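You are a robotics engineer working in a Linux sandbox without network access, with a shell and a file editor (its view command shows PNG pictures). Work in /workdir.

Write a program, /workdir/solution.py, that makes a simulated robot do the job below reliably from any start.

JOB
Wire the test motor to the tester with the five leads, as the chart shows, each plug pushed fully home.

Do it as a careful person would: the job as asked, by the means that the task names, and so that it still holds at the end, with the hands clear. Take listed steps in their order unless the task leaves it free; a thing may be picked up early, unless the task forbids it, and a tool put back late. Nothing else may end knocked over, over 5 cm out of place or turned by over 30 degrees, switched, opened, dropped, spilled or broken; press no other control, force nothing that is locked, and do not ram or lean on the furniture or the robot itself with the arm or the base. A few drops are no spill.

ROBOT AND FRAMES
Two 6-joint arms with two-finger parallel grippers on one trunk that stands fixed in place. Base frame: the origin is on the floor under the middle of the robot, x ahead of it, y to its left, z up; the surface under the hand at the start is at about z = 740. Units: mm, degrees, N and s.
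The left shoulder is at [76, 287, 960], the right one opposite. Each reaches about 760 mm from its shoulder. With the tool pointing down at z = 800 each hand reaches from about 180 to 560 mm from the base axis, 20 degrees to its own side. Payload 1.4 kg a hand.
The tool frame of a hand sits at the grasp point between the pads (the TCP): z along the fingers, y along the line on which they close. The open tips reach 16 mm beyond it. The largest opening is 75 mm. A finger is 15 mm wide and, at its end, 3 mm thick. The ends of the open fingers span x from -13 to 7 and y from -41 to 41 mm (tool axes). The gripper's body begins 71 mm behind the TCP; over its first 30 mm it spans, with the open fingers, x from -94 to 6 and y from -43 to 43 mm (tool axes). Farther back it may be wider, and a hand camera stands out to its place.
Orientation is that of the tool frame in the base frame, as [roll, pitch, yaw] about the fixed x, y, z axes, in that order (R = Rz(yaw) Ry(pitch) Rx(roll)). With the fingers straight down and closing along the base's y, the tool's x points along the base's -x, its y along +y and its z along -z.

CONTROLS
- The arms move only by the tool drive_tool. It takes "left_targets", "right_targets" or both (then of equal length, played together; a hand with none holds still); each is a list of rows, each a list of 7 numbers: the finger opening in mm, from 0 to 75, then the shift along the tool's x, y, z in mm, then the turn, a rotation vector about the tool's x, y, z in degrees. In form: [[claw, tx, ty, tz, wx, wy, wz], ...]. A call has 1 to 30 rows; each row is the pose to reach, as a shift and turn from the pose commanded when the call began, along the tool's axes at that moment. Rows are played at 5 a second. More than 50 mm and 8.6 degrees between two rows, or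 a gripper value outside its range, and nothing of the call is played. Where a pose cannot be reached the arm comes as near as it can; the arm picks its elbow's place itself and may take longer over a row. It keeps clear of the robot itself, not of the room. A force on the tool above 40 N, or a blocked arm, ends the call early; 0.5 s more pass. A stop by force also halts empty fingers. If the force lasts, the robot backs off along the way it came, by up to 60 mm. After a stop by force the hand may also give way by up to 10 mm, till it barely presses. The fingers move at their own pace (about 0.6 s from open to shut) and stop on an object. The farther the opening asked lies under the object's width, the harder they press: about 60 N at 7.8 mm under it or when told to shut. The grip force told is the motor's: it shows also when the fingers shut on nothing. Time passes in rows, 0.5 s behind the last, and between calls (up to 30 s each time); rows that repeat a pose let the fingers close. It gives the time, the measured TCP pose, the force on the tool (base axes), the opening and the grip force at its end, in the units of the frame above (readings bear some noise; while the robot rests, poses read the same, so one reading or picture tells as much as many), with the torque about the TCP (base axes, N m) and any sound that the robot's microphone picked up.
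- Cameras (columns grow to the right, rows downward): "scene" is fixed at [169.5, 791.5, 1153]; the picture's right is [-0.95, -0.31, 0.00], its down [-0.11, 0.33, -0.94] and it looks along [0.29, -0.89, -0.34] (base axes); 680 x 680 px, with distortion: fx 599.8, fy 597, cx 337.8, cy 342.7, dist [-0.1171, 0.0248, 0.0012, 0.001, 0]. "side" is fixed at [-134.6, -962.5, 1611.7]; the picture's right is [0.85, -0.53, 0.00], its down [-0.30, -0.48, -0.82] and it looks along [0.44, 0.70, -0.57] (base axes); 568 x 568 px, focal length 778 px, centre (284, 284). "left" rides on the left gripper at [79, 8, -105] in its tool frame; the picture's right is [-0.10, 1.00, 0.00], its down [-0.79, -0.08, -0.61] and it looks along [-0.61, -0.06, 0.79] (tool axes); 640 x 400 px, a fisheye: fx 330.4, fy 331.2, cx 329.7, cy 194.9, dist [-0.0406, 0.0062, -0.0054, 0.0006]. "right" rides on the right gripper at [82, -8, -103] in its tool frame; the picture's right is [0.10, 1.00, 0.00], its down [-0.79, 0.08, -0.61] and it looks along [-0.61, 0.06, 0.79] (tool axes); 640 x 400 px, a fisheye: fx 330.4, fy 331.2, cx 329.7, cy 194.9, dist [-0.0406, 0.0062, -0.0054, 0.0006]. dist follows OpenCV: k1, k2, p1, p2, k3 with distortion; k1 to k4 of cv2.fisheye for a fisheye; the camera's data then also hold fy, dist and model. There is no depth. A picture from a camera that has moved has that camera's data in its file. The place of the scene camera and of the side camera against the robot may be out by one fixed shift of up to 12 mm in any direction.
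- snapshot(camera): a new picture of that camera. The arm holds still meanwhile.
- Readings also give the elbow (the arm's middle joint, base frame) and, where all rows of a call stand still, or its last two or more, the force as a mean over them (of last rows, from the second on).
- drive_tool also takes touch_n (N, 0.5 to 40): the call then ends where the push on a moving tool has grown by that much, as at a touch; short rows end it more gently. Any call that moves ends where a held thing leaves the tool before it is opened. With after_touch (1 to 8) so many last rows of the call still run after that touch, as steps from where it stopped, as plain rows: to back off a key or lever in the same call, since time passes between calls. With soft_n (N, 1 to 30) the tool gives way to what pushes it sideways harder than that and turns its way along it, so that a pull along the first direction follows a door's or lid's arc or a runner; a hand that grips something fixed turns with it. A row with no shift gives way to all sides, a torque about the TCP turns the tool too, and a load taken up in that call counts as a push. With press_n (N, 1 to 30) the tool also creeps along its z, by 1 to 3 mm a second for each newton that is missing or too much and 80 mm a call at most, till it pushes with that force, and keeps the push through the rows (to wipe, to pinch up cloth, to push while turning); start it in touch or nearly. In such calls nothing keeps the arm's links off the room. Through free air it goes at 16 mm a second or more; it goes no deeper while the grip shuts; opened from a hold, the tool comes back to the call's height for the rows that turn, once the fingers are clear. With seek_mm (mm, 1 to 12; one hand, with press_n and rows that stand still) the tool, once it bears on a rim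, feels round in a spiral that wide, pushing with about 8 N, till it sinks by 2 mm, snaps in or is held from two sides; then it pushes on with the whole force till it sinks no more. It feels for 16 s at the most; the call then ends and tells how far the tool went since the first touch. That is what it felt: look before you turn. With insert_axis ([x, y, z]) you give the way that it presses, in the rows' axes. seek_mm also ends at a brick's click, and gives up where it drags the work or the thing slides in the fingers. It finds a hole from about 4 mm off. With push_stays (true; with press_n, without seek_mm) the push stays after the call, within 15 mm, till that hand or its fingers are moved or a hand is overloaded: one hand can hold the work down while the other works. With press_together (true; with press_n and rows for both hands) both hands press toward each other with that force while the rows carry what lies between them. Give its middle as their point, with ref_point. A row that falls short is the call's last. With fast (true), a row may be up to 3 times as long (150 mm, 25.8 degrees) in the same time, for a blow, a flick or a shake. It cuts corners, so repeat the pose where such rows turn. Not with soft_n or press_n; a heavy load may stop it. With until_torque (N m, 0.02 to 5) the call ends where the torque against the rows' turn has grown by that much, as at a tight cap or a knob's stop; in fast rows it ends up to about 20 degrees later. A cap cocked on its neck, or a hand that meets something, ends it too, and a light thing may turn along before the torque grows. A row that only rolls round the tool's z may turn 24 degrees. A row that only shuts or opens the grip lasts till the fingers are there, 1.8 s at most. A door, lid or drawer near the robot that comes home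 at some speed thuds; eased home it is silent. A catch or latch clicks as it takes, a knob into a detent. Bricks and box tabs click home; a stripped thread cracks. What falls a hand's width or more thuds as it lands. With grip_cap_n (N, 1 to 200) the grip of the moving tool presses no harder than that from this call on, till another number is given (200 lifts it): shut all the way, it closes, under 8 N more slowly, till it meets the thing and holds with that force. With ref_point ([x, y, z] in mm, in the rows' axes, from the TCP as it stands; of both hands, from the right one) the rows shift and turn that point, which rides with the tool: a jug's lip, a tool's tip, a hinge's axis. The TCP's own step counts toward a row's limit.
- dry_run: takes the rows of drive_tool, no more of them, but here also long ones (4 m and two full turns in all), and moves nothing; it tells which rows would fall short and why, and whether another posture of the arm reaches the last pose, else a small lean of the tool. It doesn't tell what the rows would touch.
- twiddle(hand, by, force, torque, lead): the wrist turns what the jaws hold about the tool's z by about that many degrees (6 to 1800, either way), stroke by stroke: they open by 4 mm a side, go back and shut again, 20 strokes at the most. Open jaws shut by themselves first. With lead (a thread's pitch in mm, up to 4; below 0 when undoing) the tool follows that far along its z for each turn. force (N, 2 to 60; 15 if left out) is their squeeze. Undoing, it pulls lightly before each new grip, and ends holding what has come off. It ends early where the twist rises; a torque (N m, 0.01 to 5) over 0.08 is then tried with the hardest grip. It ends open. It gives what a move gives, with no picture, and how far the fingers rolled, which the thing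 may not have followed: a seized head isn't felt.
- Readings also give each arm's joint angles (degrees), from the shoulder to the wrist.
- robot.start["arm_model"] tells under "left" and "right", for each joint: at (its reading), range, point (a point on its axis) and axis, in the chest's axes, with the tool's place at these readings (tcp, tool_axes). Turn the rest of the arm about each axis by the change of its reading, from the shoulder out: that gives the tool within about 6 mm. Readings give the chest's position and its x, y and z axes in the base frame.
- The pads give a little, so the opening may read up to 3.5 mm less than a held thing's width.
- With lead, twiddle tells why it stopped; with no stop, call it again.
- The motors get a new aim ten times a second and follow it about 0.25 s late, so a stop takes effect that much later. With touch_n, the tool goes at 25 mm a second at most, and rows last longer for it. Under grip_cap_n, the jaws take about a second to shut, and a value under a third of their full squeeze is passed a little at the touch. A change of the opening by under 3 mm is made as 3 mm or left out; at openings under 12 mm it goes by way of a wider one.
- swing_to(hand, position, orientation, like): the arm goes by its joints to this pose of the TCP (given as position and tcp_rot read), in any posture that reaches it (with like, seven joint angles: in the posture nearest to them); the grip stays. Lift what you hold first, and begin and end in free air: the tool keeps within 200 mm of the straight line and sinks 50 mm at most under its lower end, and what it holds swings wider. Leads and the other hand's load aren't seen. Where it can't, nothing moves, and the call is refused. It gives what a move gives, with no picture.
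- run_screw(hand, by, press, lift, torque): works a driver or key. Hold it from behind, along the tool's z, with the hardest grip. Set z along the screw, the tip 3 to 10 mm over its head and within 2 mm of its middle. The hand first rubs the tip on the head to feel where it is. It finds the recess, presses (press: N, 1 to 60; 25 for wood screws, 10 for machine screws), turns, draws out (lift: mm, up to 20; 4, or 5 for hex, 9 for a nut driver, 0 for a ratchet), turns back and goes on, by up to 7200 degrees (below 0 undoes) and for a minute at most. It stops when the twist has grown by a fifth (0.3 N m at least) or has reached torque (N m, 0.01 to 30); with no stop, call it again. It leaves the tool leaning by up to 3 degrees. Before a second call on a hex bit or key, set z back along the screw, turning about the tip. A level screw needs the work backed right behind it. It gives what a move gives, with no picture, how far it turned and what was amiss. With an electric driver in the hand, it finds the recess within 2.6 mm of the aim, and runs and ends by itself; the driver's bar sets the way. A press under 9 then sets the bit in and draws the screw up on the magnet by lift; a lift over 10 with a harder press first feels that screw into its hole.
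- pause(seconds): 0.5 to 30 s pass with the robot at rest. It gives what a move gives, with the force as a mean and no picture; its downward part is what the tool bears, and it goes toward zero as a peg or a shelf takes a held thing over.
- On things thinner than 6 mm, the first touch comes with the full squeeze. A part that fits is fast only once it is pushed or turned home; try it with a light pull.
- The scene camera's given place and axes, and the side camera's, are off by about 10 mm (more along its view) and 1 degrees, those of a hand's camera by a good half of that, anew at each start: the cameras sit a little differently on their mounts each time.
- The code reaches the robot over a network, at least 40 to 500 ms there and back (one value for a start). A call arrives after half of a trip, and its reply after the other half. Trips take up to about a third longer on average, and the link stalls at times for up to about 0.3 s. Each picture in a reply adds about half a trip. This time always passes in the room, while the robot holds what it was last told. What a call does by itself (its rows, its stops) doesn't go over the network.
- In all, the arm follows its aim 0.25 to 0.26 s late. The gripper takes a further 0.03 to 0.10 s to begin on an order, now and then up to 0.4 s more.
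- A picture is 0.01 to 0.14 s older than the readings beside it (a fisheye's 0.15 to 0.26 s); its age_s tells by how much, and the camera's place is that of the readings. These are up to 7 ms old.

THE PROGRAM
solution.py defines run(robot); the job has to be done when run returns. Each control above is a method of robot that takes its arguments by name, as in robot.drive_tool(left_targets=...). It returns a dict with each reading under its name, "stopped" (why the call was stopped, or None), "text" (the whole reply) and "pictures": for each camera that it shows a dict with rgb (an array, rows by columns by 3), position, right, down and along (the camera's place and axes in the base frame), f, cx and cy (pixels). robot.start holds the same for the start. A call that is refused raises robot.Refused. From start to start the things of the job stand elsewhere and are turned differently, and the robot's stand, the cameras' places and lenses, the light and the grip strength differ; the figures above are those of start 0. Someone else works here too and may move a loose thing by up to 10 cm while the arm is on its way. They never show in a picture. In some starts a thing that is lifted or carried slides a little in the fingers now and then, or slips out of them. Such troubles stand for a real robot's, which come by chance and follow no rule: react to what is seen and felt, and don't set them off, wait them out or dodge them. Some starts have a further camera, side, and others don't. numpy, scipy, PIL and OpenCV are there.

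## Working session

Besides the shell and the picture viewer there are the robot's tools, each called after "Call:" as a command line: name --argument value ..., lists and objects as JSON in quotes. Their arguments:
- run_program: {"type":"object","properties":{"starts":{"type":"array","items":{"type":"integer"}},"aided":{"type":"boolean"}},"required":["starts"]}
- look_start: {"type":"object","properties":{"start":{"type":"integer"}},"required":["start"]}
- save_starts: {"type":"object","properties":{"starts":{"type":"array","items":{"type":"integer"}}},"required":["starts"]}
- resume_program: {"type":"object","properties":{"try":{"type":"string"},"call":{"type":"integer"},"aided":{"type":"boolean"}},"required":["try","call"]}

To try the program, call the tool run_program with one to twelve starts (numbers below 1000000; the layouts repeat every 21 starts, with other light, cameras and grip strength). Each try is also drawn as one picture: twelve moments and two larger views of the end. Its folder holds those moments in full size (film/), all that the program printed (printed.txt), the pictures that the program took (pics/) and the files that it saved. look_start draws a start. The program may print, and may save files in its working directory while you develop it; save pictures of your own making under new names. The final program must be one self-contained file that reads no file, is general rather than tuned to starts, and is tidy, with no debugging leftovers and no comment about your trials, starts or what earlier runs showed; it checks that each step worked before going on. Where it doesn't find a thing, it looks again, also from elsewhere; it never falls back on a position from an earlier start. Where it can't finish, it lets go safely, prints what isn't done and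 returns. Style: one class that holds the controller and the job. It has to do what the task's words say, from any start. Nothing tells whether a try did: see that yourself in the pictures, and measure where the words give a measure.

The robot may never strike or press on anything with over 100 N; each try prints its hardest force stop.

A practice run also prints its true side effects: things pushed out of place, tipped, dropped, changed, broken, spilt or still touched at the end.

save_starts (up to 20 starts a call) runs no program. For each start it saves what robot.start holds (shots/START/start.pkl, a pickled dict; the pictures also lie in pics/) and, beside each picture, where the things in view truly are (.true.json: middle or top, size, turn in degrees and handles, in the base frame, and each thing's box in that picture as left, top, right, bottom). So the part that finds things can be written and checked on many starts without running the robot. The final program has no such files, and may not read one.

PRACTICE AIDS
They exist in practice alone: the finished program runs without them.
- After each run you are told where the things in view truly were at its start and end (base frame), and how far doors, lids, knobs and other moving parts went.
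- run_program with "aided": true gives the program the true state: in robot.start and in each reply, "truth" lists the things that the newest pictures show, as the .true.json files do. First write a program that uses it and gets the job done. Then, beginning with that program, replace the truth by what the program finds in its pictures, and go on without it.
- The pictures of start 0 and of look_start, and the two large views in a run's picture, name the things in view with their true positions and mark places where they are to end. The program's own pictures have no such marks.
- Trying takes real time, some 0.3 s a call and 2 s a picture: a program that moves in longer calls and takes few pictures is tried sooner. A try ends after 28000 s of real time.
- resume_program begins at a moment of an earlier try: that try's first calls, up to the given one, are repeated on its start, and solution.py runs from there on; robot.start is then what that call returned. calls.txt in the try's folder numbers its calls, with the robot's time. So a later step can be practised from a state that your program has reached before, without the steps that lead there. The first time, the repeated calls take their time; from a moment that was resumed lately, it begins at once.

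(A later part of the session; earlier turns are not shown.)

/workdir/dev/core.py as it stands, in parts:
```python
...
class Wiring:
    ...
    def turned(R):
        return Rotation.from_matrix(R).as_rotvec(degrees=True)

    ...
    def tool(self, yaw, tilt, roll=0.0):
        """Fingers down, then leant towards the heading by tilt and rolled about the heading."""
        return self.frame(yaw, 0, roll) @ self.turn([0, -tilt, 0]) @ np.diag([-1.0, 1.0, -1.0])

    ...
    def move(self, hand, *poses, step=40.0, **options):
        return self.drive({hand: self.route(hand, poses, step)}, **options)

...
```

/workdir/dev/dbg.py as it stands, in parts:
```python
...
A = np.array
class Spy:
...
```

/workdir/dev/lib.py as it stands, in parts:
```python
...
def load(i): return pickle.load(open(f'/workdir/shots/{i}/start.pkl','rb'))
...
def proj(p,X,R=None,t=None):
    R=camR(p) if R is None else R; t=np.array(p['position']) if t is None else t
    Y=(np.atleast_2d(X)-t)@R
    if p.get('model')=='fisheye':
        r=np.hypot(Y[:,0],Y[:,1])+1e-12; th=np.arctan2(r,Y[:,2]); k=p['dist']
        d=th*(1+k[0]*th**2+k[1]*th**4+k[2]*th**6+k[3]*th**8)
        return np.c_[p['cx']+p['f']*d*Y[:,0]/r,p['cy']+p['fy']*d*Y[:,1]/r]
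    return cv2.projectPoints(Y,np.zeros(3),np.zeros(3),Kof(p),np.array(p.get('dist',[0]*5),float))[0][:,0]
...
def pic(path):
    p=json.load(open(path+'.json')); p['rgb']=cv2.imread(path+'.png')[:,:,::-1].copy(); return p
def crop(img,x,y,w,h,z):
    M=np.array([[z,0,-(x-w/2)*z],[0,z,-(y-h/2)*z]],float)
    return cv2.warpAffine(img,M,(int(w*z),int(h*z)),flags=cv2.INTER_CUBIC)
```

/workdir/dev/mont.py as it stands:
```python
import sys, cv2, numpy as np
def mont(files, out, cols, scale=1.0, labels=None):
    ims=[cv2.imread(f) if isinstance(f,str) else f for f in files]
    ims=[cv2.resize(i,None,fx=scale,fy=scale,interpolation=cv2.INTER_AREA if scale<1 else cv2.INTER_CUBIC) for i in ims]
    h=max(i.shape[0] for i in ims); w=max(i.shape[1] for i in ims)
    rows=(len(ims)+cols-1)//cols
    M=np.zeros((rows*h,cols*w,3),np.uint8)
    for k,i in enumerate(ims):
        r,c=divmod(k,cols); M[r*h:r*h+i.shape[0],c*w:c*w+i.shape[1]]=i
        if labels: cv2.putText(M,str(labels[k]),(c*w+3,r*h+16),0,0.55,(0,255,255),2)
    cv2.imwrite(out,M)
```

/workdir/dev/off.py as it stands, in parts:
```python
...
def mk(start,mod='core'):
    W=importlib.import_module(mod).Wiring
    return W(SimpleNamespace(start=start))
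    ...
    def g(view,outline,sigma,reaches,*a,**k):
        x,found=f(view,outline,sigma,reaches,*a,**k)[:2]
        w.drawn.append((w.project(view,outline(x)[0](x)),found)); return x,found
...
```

View /workdir/view/a.png

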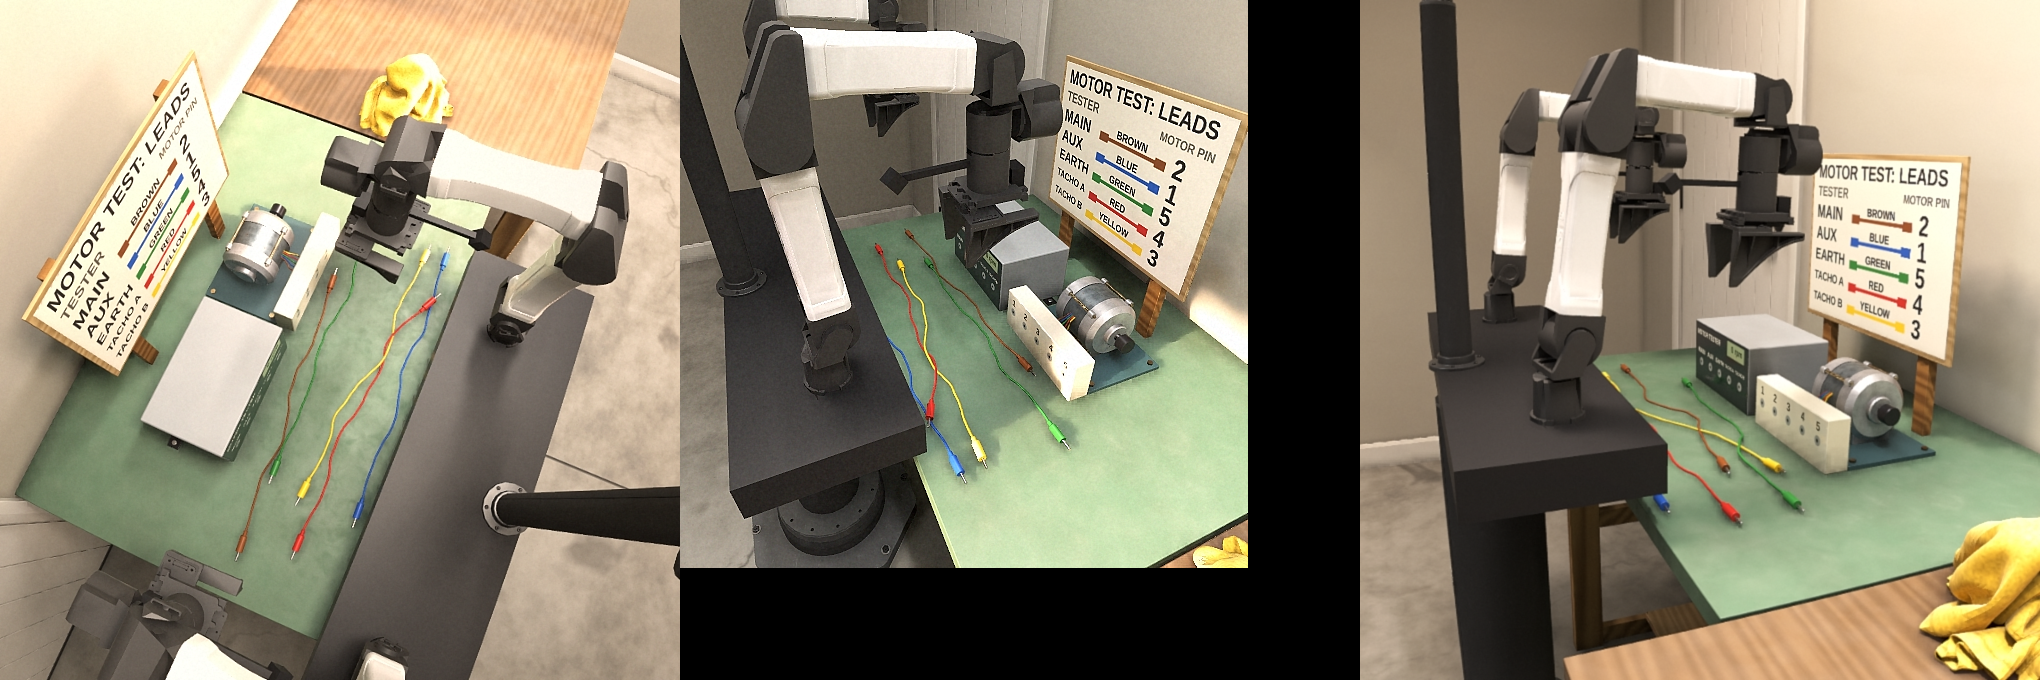

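```bash
cd /workdir && cat > dev/exp.py <<'E'
import re
def run(robot):
    robot=Spy(robot); w=Wiring(robot); robot.w=w
    def dry(h,poses,gap):
        R0,p0=w.aim[h]
        rows=[[gap,*(R0.T@(p-p0)).tolist(),*w.turned(R0.T@R).tolist()] for R,p in poses]
        return robot.dry_run(**{h+'_targets':rows})['text']
    h='right'; w.move(h,(w.tool(0,0),A([330,-330,900.])))
    out=[]
    for y,gap in ((-340,22.),):
      for yaw in (-90,-70,-50,0,90):
        for tilt in (38,20,0,-20,-40):
          line=[]
          for roll in (0,10,20,30,40) if yaw else (0,):
            R=w.tool(yaw,tilt,roll*np.sign(yaw)); tip=w.FINGERTIP if tilt>0 else A([1,0,16.]) if tilt==0 else A([-4.5,0,16])
            xs=[330,290]+list(range(270,158,-4))
            t=dry(h,[(R,A([x,y,741.])-R@tip) for x in xs],gap)
            m=re.search(r'\(row (\d+): ([^;]*)',t)
            line.append('ok' if not m else '%d%s'%(xs[int(m.group(1))-1]+4,'' if 'body' in m.group(2) else '['+m.group(2)[:8]+']'))
          print(y,gap,yaw,tilt,line)
E
cat dev/core.py dev/dbg.py dev/exp.py > solution.py
```

```text
(no output)
```

Call:
run_program --starts '[5]' --aided true

```text
start 5: the program ran to its end; ended at 12 s after 106 calls; force stops 0; side effects: none; picture: runs/019_start5/film.png
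truly, at the start (base frame, mm): brown lead middle [314.0, -15.0, 743.0]; brown plug middle [307.0, 252.0, 746.0], turned 1.0 degrees; brown plug middle [303.0, -282.0, 746.0], turned 173.0 degrees; blue lead middle [182.0, -90.0, 742.0]; blue plug middle [185.0, 184.0, 746.0], turned -15.0 degrees; blue plug middle [179.0, -364.0, 746.0], turned -164.0 degrees; green lead middle [370.0, -152.0, 744.0]; green plug middle [395.0, 118.0, 746.0], turned -4.0 degrees; green plug middle [342.0, -421.0, 746.0], turned 180.0 degrees; red lead middle [249.0, -149.0, 742.0]; red plug middle [246.0, 125.0, 746.0], turned -172.0 degrees; red plug middle [253.0, -423.0, 746.0], turned -154.0 degrees; yellow lead middle [294.0, -52.0, 745.0]; yellow plug middle [253.0, 210.0, 746.0], turned 179.0 degrees; yellow plug middle [370.0, -310.0, 747.0], turned 9.0 degrees
truly, at the end (base frame, mm): brown lead middle [314.0, -15.0, 743.0]; brown plug middle [307.0, 252.0, 746.0], turned 1.0 degrees; brown plug middle [303.0, -282.0, 746.0], turned 173.0 degrees; blue lead middle [182.0, -90.0, 742.0]; blue plug middle [185.0, 184.0, 746.0], turned -15.0 degrees; blue plug middle [179.0, -364.0, 746.0], turned -164.0 degrees; green lead middle [370.0, -152.0, 744.0]; green plug middle [395.0, 118.0, 746.0], turned -4.0 degrees; green plug middle [342.0, -421.0, 746.0], turned 180.0 degrees; red lead middle [249.0, -149.0, 742.0]; red plug middle [246.0, 125.0, 746.0], turned -172.0 degrees; red plug middle [253.0, -423.0, 746.0], turned -154.0 degrees; yellow lead middle [294.0, -52.0, 745.0]; yellow plug middle [253.0, 210.0, 746.0], turned 179.0 degrees; yellow plug middle [370.0, -310.0, 747.0], turned 9.0 degrees; yellow t-shirt middle [425.0, -736.0, 775.0], its own corners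 (two of the hem, then the upper outer ends) [[430.0, -656.0, 742.0], [448.0, -732.0, 741.0], [327.0, -753.0, 741.0], [498.0, -676.0, 743.0]], the middle of its top edge [372.0, -828.0, 742.0], 17% lying open
-340 22.0 -90 38 ['226', '214', '202', '190', '182']
-340 22.0 -90 20 ['226', '214', '198', '190', '178']
-340 22.0 -90 0 ['226', '214', '198', '190', '178']
-340 22.0 -90 -20 ['226', '218', '210', '198', '186']
-340 22.0 -90 -40 ['226', '218', '210', '206', '202']
-340 22.0 -70 38 ['238', '230', '218', '210', '202']
-340 22.0 -70 20 ['230', '218', '206', '190', '182']
-340 22.0 -70 0 ['222', '210', '198', '190', '178']
-340 22.0 -70 -20 ['218', '206', '194', '186', '178']
-340 22.0 -70 -40 ['210', '198', '190', '182', '334[joint 4 ]']
-340 22.0 -50 38 ['274', '274', '266', '258', '250']
-340 22.0 -50 20 ['266', '250', '238', '226', '214']
-340 22.0 -50 0 ['214', '202', '194', '186', '178']
-340 22.0 -50 -20 ['202', '194', '186', '182', '174']
-340 22.0 -50 -40 ['190', '182', '178', '334[joint 4 ]', '334[joint 4 ]']
-340 22.0 0 38 ['294']
-340 22.0 0 20 ['294']
-340 22.0 0 0 ['202']
-340 22.0 0 -20 ['ok']
-340 22.0 0 -40 ['ok']
-340 22.0 90 38 ['294[joint 6 ]', '270[joint 6 ]', '214[joint 6 ]', '190', '182']
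-340 22.0 90 20 ['226', '214', '202', '190', '178']
-340 22.0 90 0 ['226', '214', '198', '190', '178']
-340 22.0 90 -20 ['226', '218', '210', '202', '186']
-340 22.0 90 -40 ['226', '218', '210', '206', '202']
```

```bash
cd /workdir
cd dev; cat > an5.py <<'E'
from off import *
ALL=pickle.load(open('layouts.pkl','rb')); PAN={}
for s in range(21):
    st=load(s); w=mk(st); best=None
    cams=[st['pictures'][k] for k in st['pictures']]
    def dark(p,X):
        uv=proj(p,X); g=p['rgb'].mean(2).astype(np.float32); ok=(uv[:,0]>1)&(uv[:,1]>1)&(uv[:,0]<g.shape[1]-2)&(uv[:,1]<g.shape[0]-2)
        return np.where(ok,g[np.clip(uv[:,1],0,g.shape[0]-1).astype(int),np.clip(uv[:,0],0,g.shape[1]-1).astype(int)],np.nan)
    sc={}
    for dx in (-100,-50,0,50):
        for dy in (-150,-100,-50,0,50,100,150):
            yy,zz=np.meshgrid(np.linspace(-100,100,15),np.linspace(755,815,5))
            T=np.c_[np.full(yy.size,532+dx),85+dy+yy.ravel(),zz.ravel()]; M=T-[0,273,0]
            t=0
            for p in cams:
                a,b=dark(p,T),dark(p,M)
                if np.isfinite(a).mean()>.3 and np.isfinite(b).mean()>.3: t+=np.nanmean(np.log(b+10))-np.nanmean(np.log(a+10))
            sc[dx,dy]=t
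    k=sorted(sc,key=sc.get)[::-1]; dx,dy=k[0]; PAN[s]=(532+dx,85+dy)
    near=[]
    for c,p,a in ALL[s][1]:
        for y0,hw in ((85+dy,125),(-188+dy,115)):
            d=np.hypot(max(532+dx-p[0],0),max(abs(p[1]-y0)-hw,0))
            if d<60: near.append('%s(%d,%d) %d'%(c[:2],p[0],p[1],d))
    print(s,k[0],'%.2f'%(sc[k[0]]-sc[k[1]]),ALL[s][0],near)
pickle.dump(PAN,open('panels.pkl','wb'))
mont([load(s)['pictures']['scene']['rgb'][:,:,::-1].copy() for s in (6,16,18)],'../view/a.png',3,1.0)
E
python3 an5.py
```

```text
0 (0, 0) 0.48 None ['gr(488,-314) 45']
1 (0, -50) 0.25 None ['gr(486,137) 46', 'gr(528,-410) 57']
2 (-100, -100) 0.24 None ['br(403,-304) 29']
3 (-50, -50) 0.04 None []
4 (-50, 0) 0.27 None ['br(432,110) 50']
5 (-100, -50) 0.01 None ['gr(395,118) 37']
6 (0, -100) 0.00 None ['br(523,103) 9', 'br(487,-441) 58', 'ye(489,-222) 43']
7 (0, 100) 0.00 None ['ye(509,322) 25', 'ye(488,-216) 45']
8 (0, 50) 0.34 [ 0. 50.] ['gr(506,-201) 26']
9 (0, 0) 0.00 [ 0. 50.] ['gr(486,-306) 46', 'ye(485,-183) 47']
10 (-50, -50) 0.27 None ['br(431,-230) 51', 'gr(434,177) 50', 'ye(454,-308) 28']
11 (-100, -100) 0.04 None ['br(380,-375) 52']
12 (0, -100) 0.24 None ['re(491,25) 41']
13 (0, 0) 0.09 None ['br(490,211) 42', 'br(494,-334) 49']
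14 (0, -50) 0.21 None ['br(522,-330) 10', 'gr(499,76) 33']
15 (-50, 0) 0.13 None ['gr(446,-238) 36']
16 (0, -50) 0.21 None ['br(511,215) 58', 'br(519,-332) 13']
17 (-50, 100) 0.34 None ['gr(436,-143) 46']
18 (0, -50) 0.13 None ['gr(519,-292) 13']
19 (-50, 100) 0.15 None ['gr(450,188) 32']
20 (50, 50) 0.17 None []
```

View /workdir/view/a.png

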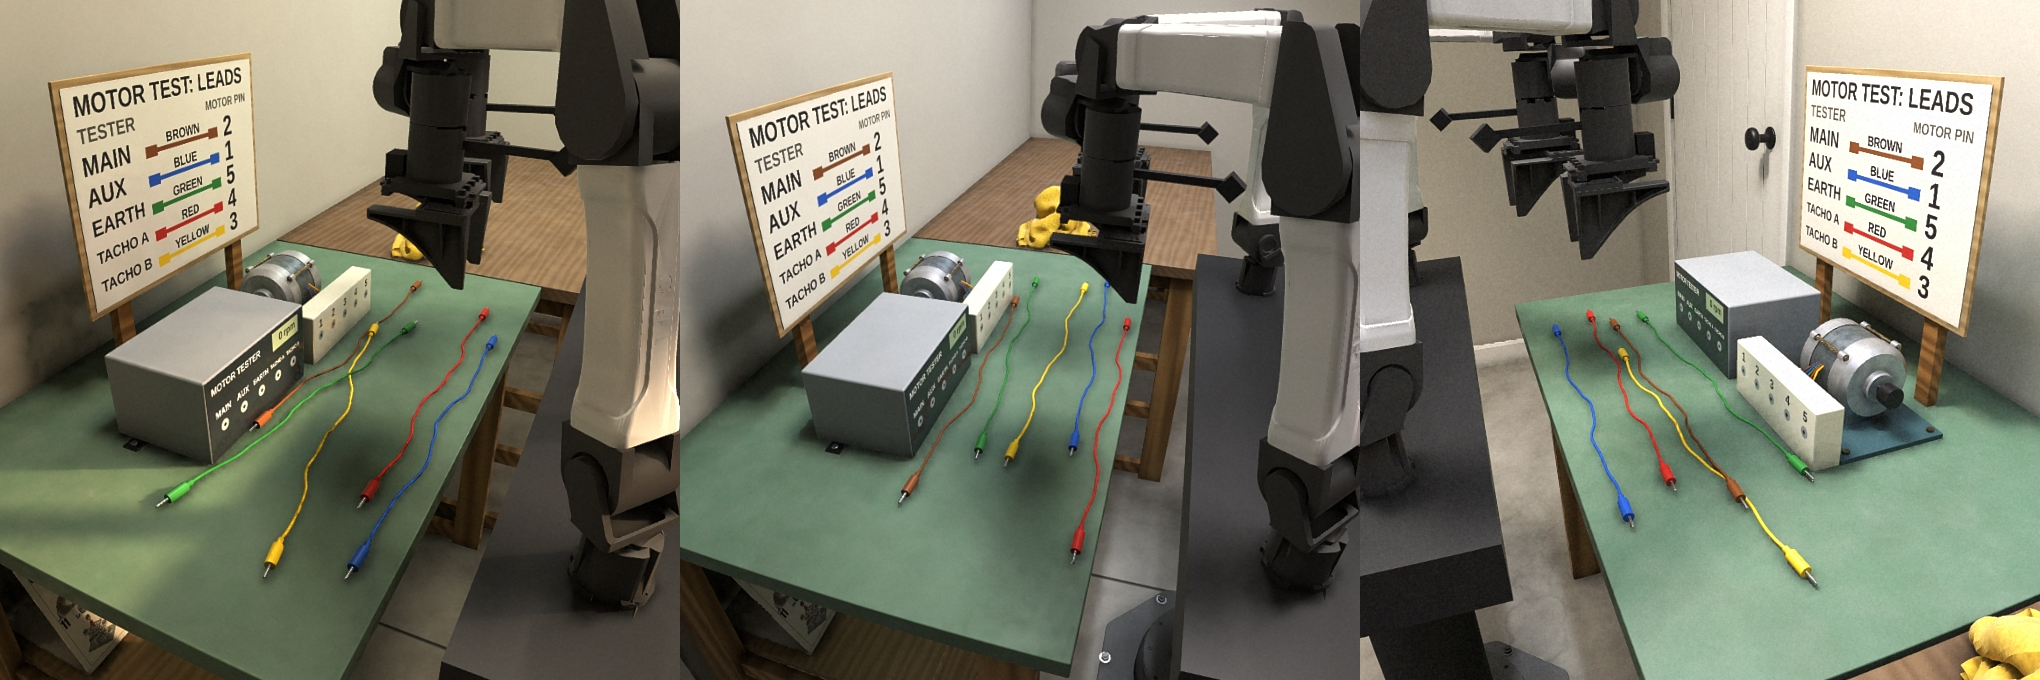

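```bash
cd /workdir
cd dev; python3 - <<'E'
from off import *
fs=['006_start0/pics/009_left','006_start0/pics/014_left','008_start0/pics/031_left','008_start0/pics/033_left','008_start0/pics/040_left','006_start0/pics/024_right','006_start0/pics/028_right','008_start0/pics/050_right','008_start0/pics/053_right','008_start0/pics/060_right']
ims=[]
for f in fs:
    p=pic('../runs/'+f); c=(342,165) if 'left' in f else (330,155)
    ims.append(crop((255*(p['rgb']/255)**.6).astype(np.uint8)[:,:,::-1].copy(),c[0],c[1],64,90,6)[::-1,::-1].copy())
mont(ims,'../view/a.png',5)
E
```

```text
(no output)
```

View /workdir/view/a.png

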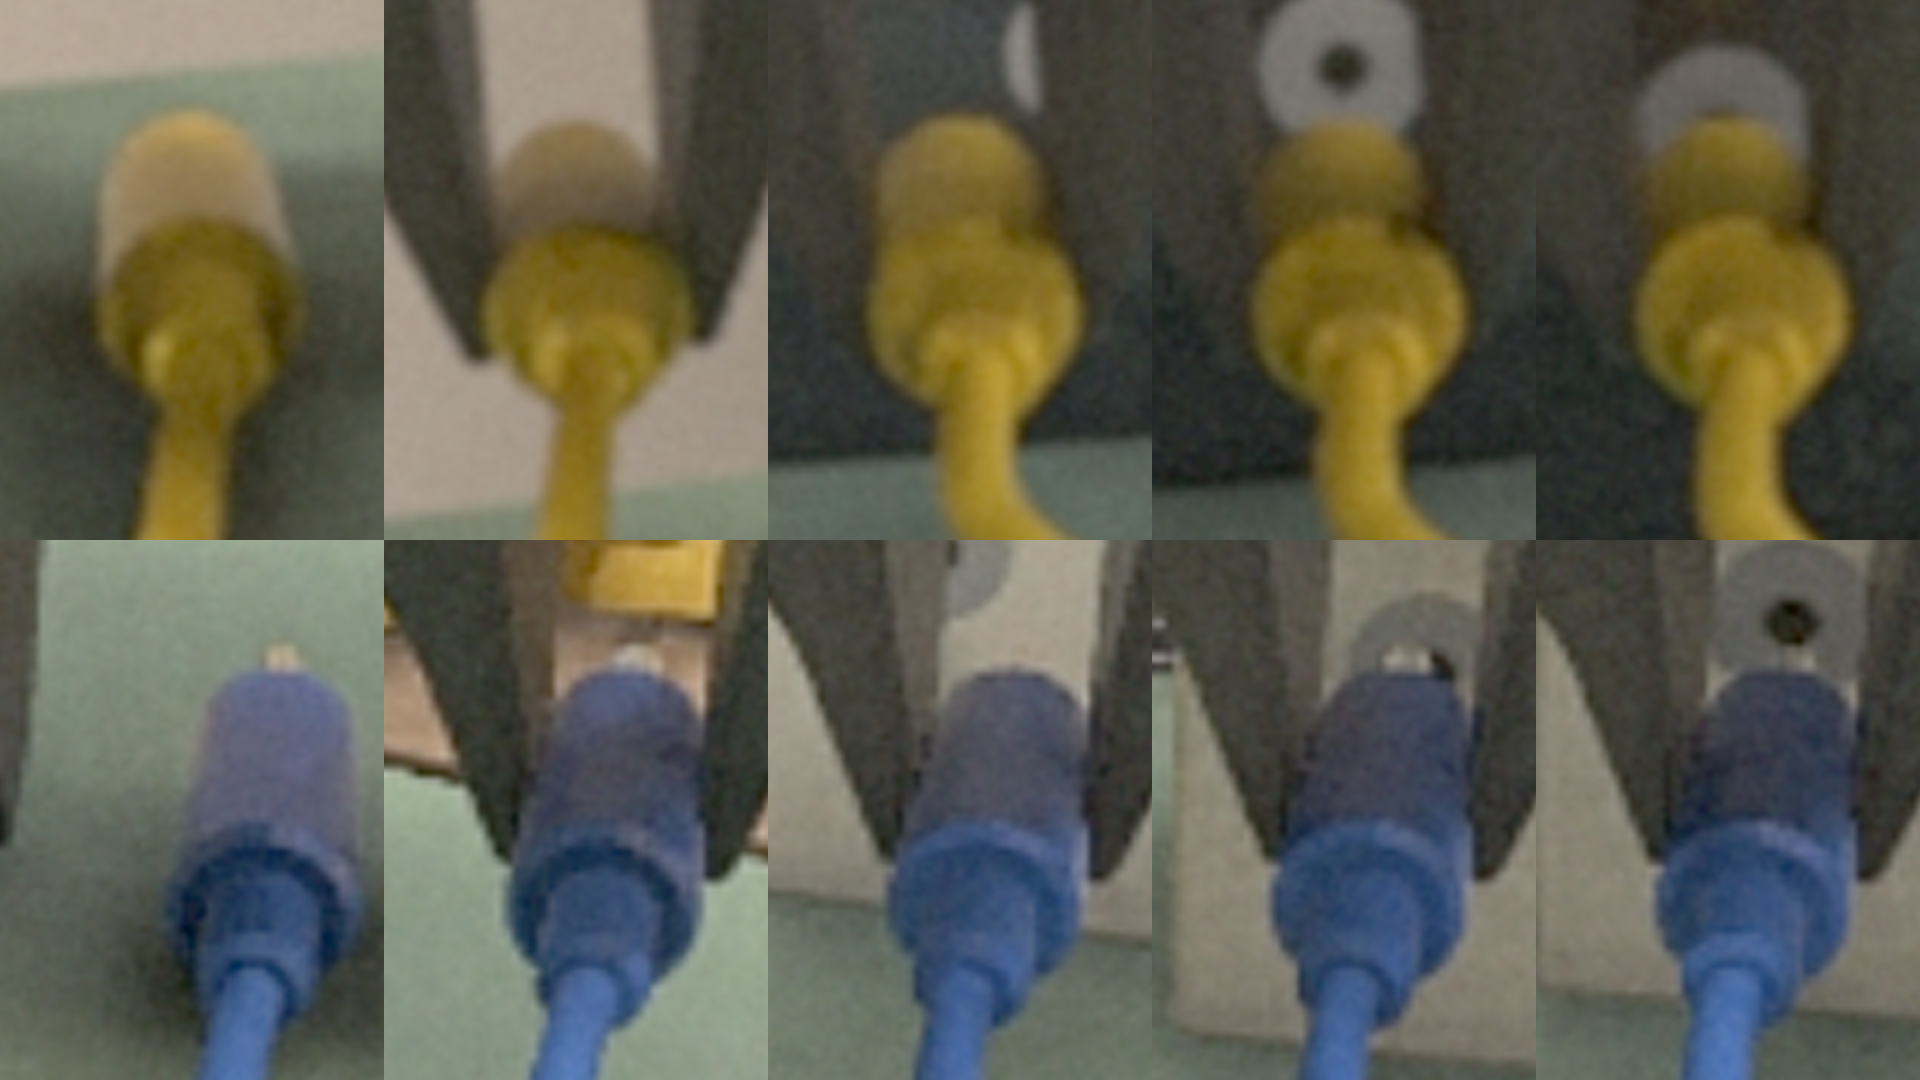

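```bash
cd /workdir && ls . dev runs && wc -l dev/*.py
```

```text
.:
dev
pics
runs
shots
solution.py
start0
view

dev:
an1.py
an2.py
an3.py
an4.py
an5.py
ba0.pkl
ba0.py
ba13.pkl
ba2.pkl
base.py
core.py
dbg.py
exp.py
fing.py
layouts.pkl
lib.py
mont.py
off.py
panels.pkl
plot.py
show.py

runs:
003_start0
004_start0
005_start0
006_start0
007_start0
007_start13
007_start2
008_start0
009_start0
010_start0
011_start0
012_start0
013_start0
014_start0
015_start0
016_start0
017_start0
017_start13
017_start2
018_start2
019_start5
   17 dev/an1.py
   32 dev/an2.py
   26 dev/an3.py
   23 dev/an4.py
   27 dev/an5.py
   37 dev/ba0.py
   57 dev/base.py
  552 dev/core.py
   38 dev/dbg.py
   20 dev/exp.py
   23 dev/fing.py
   48 dev/lib.py
   11 dev/mont.py
   46 dev/off.py
   17 dev/plot.py
   18 dev/show.py
  992 total
```

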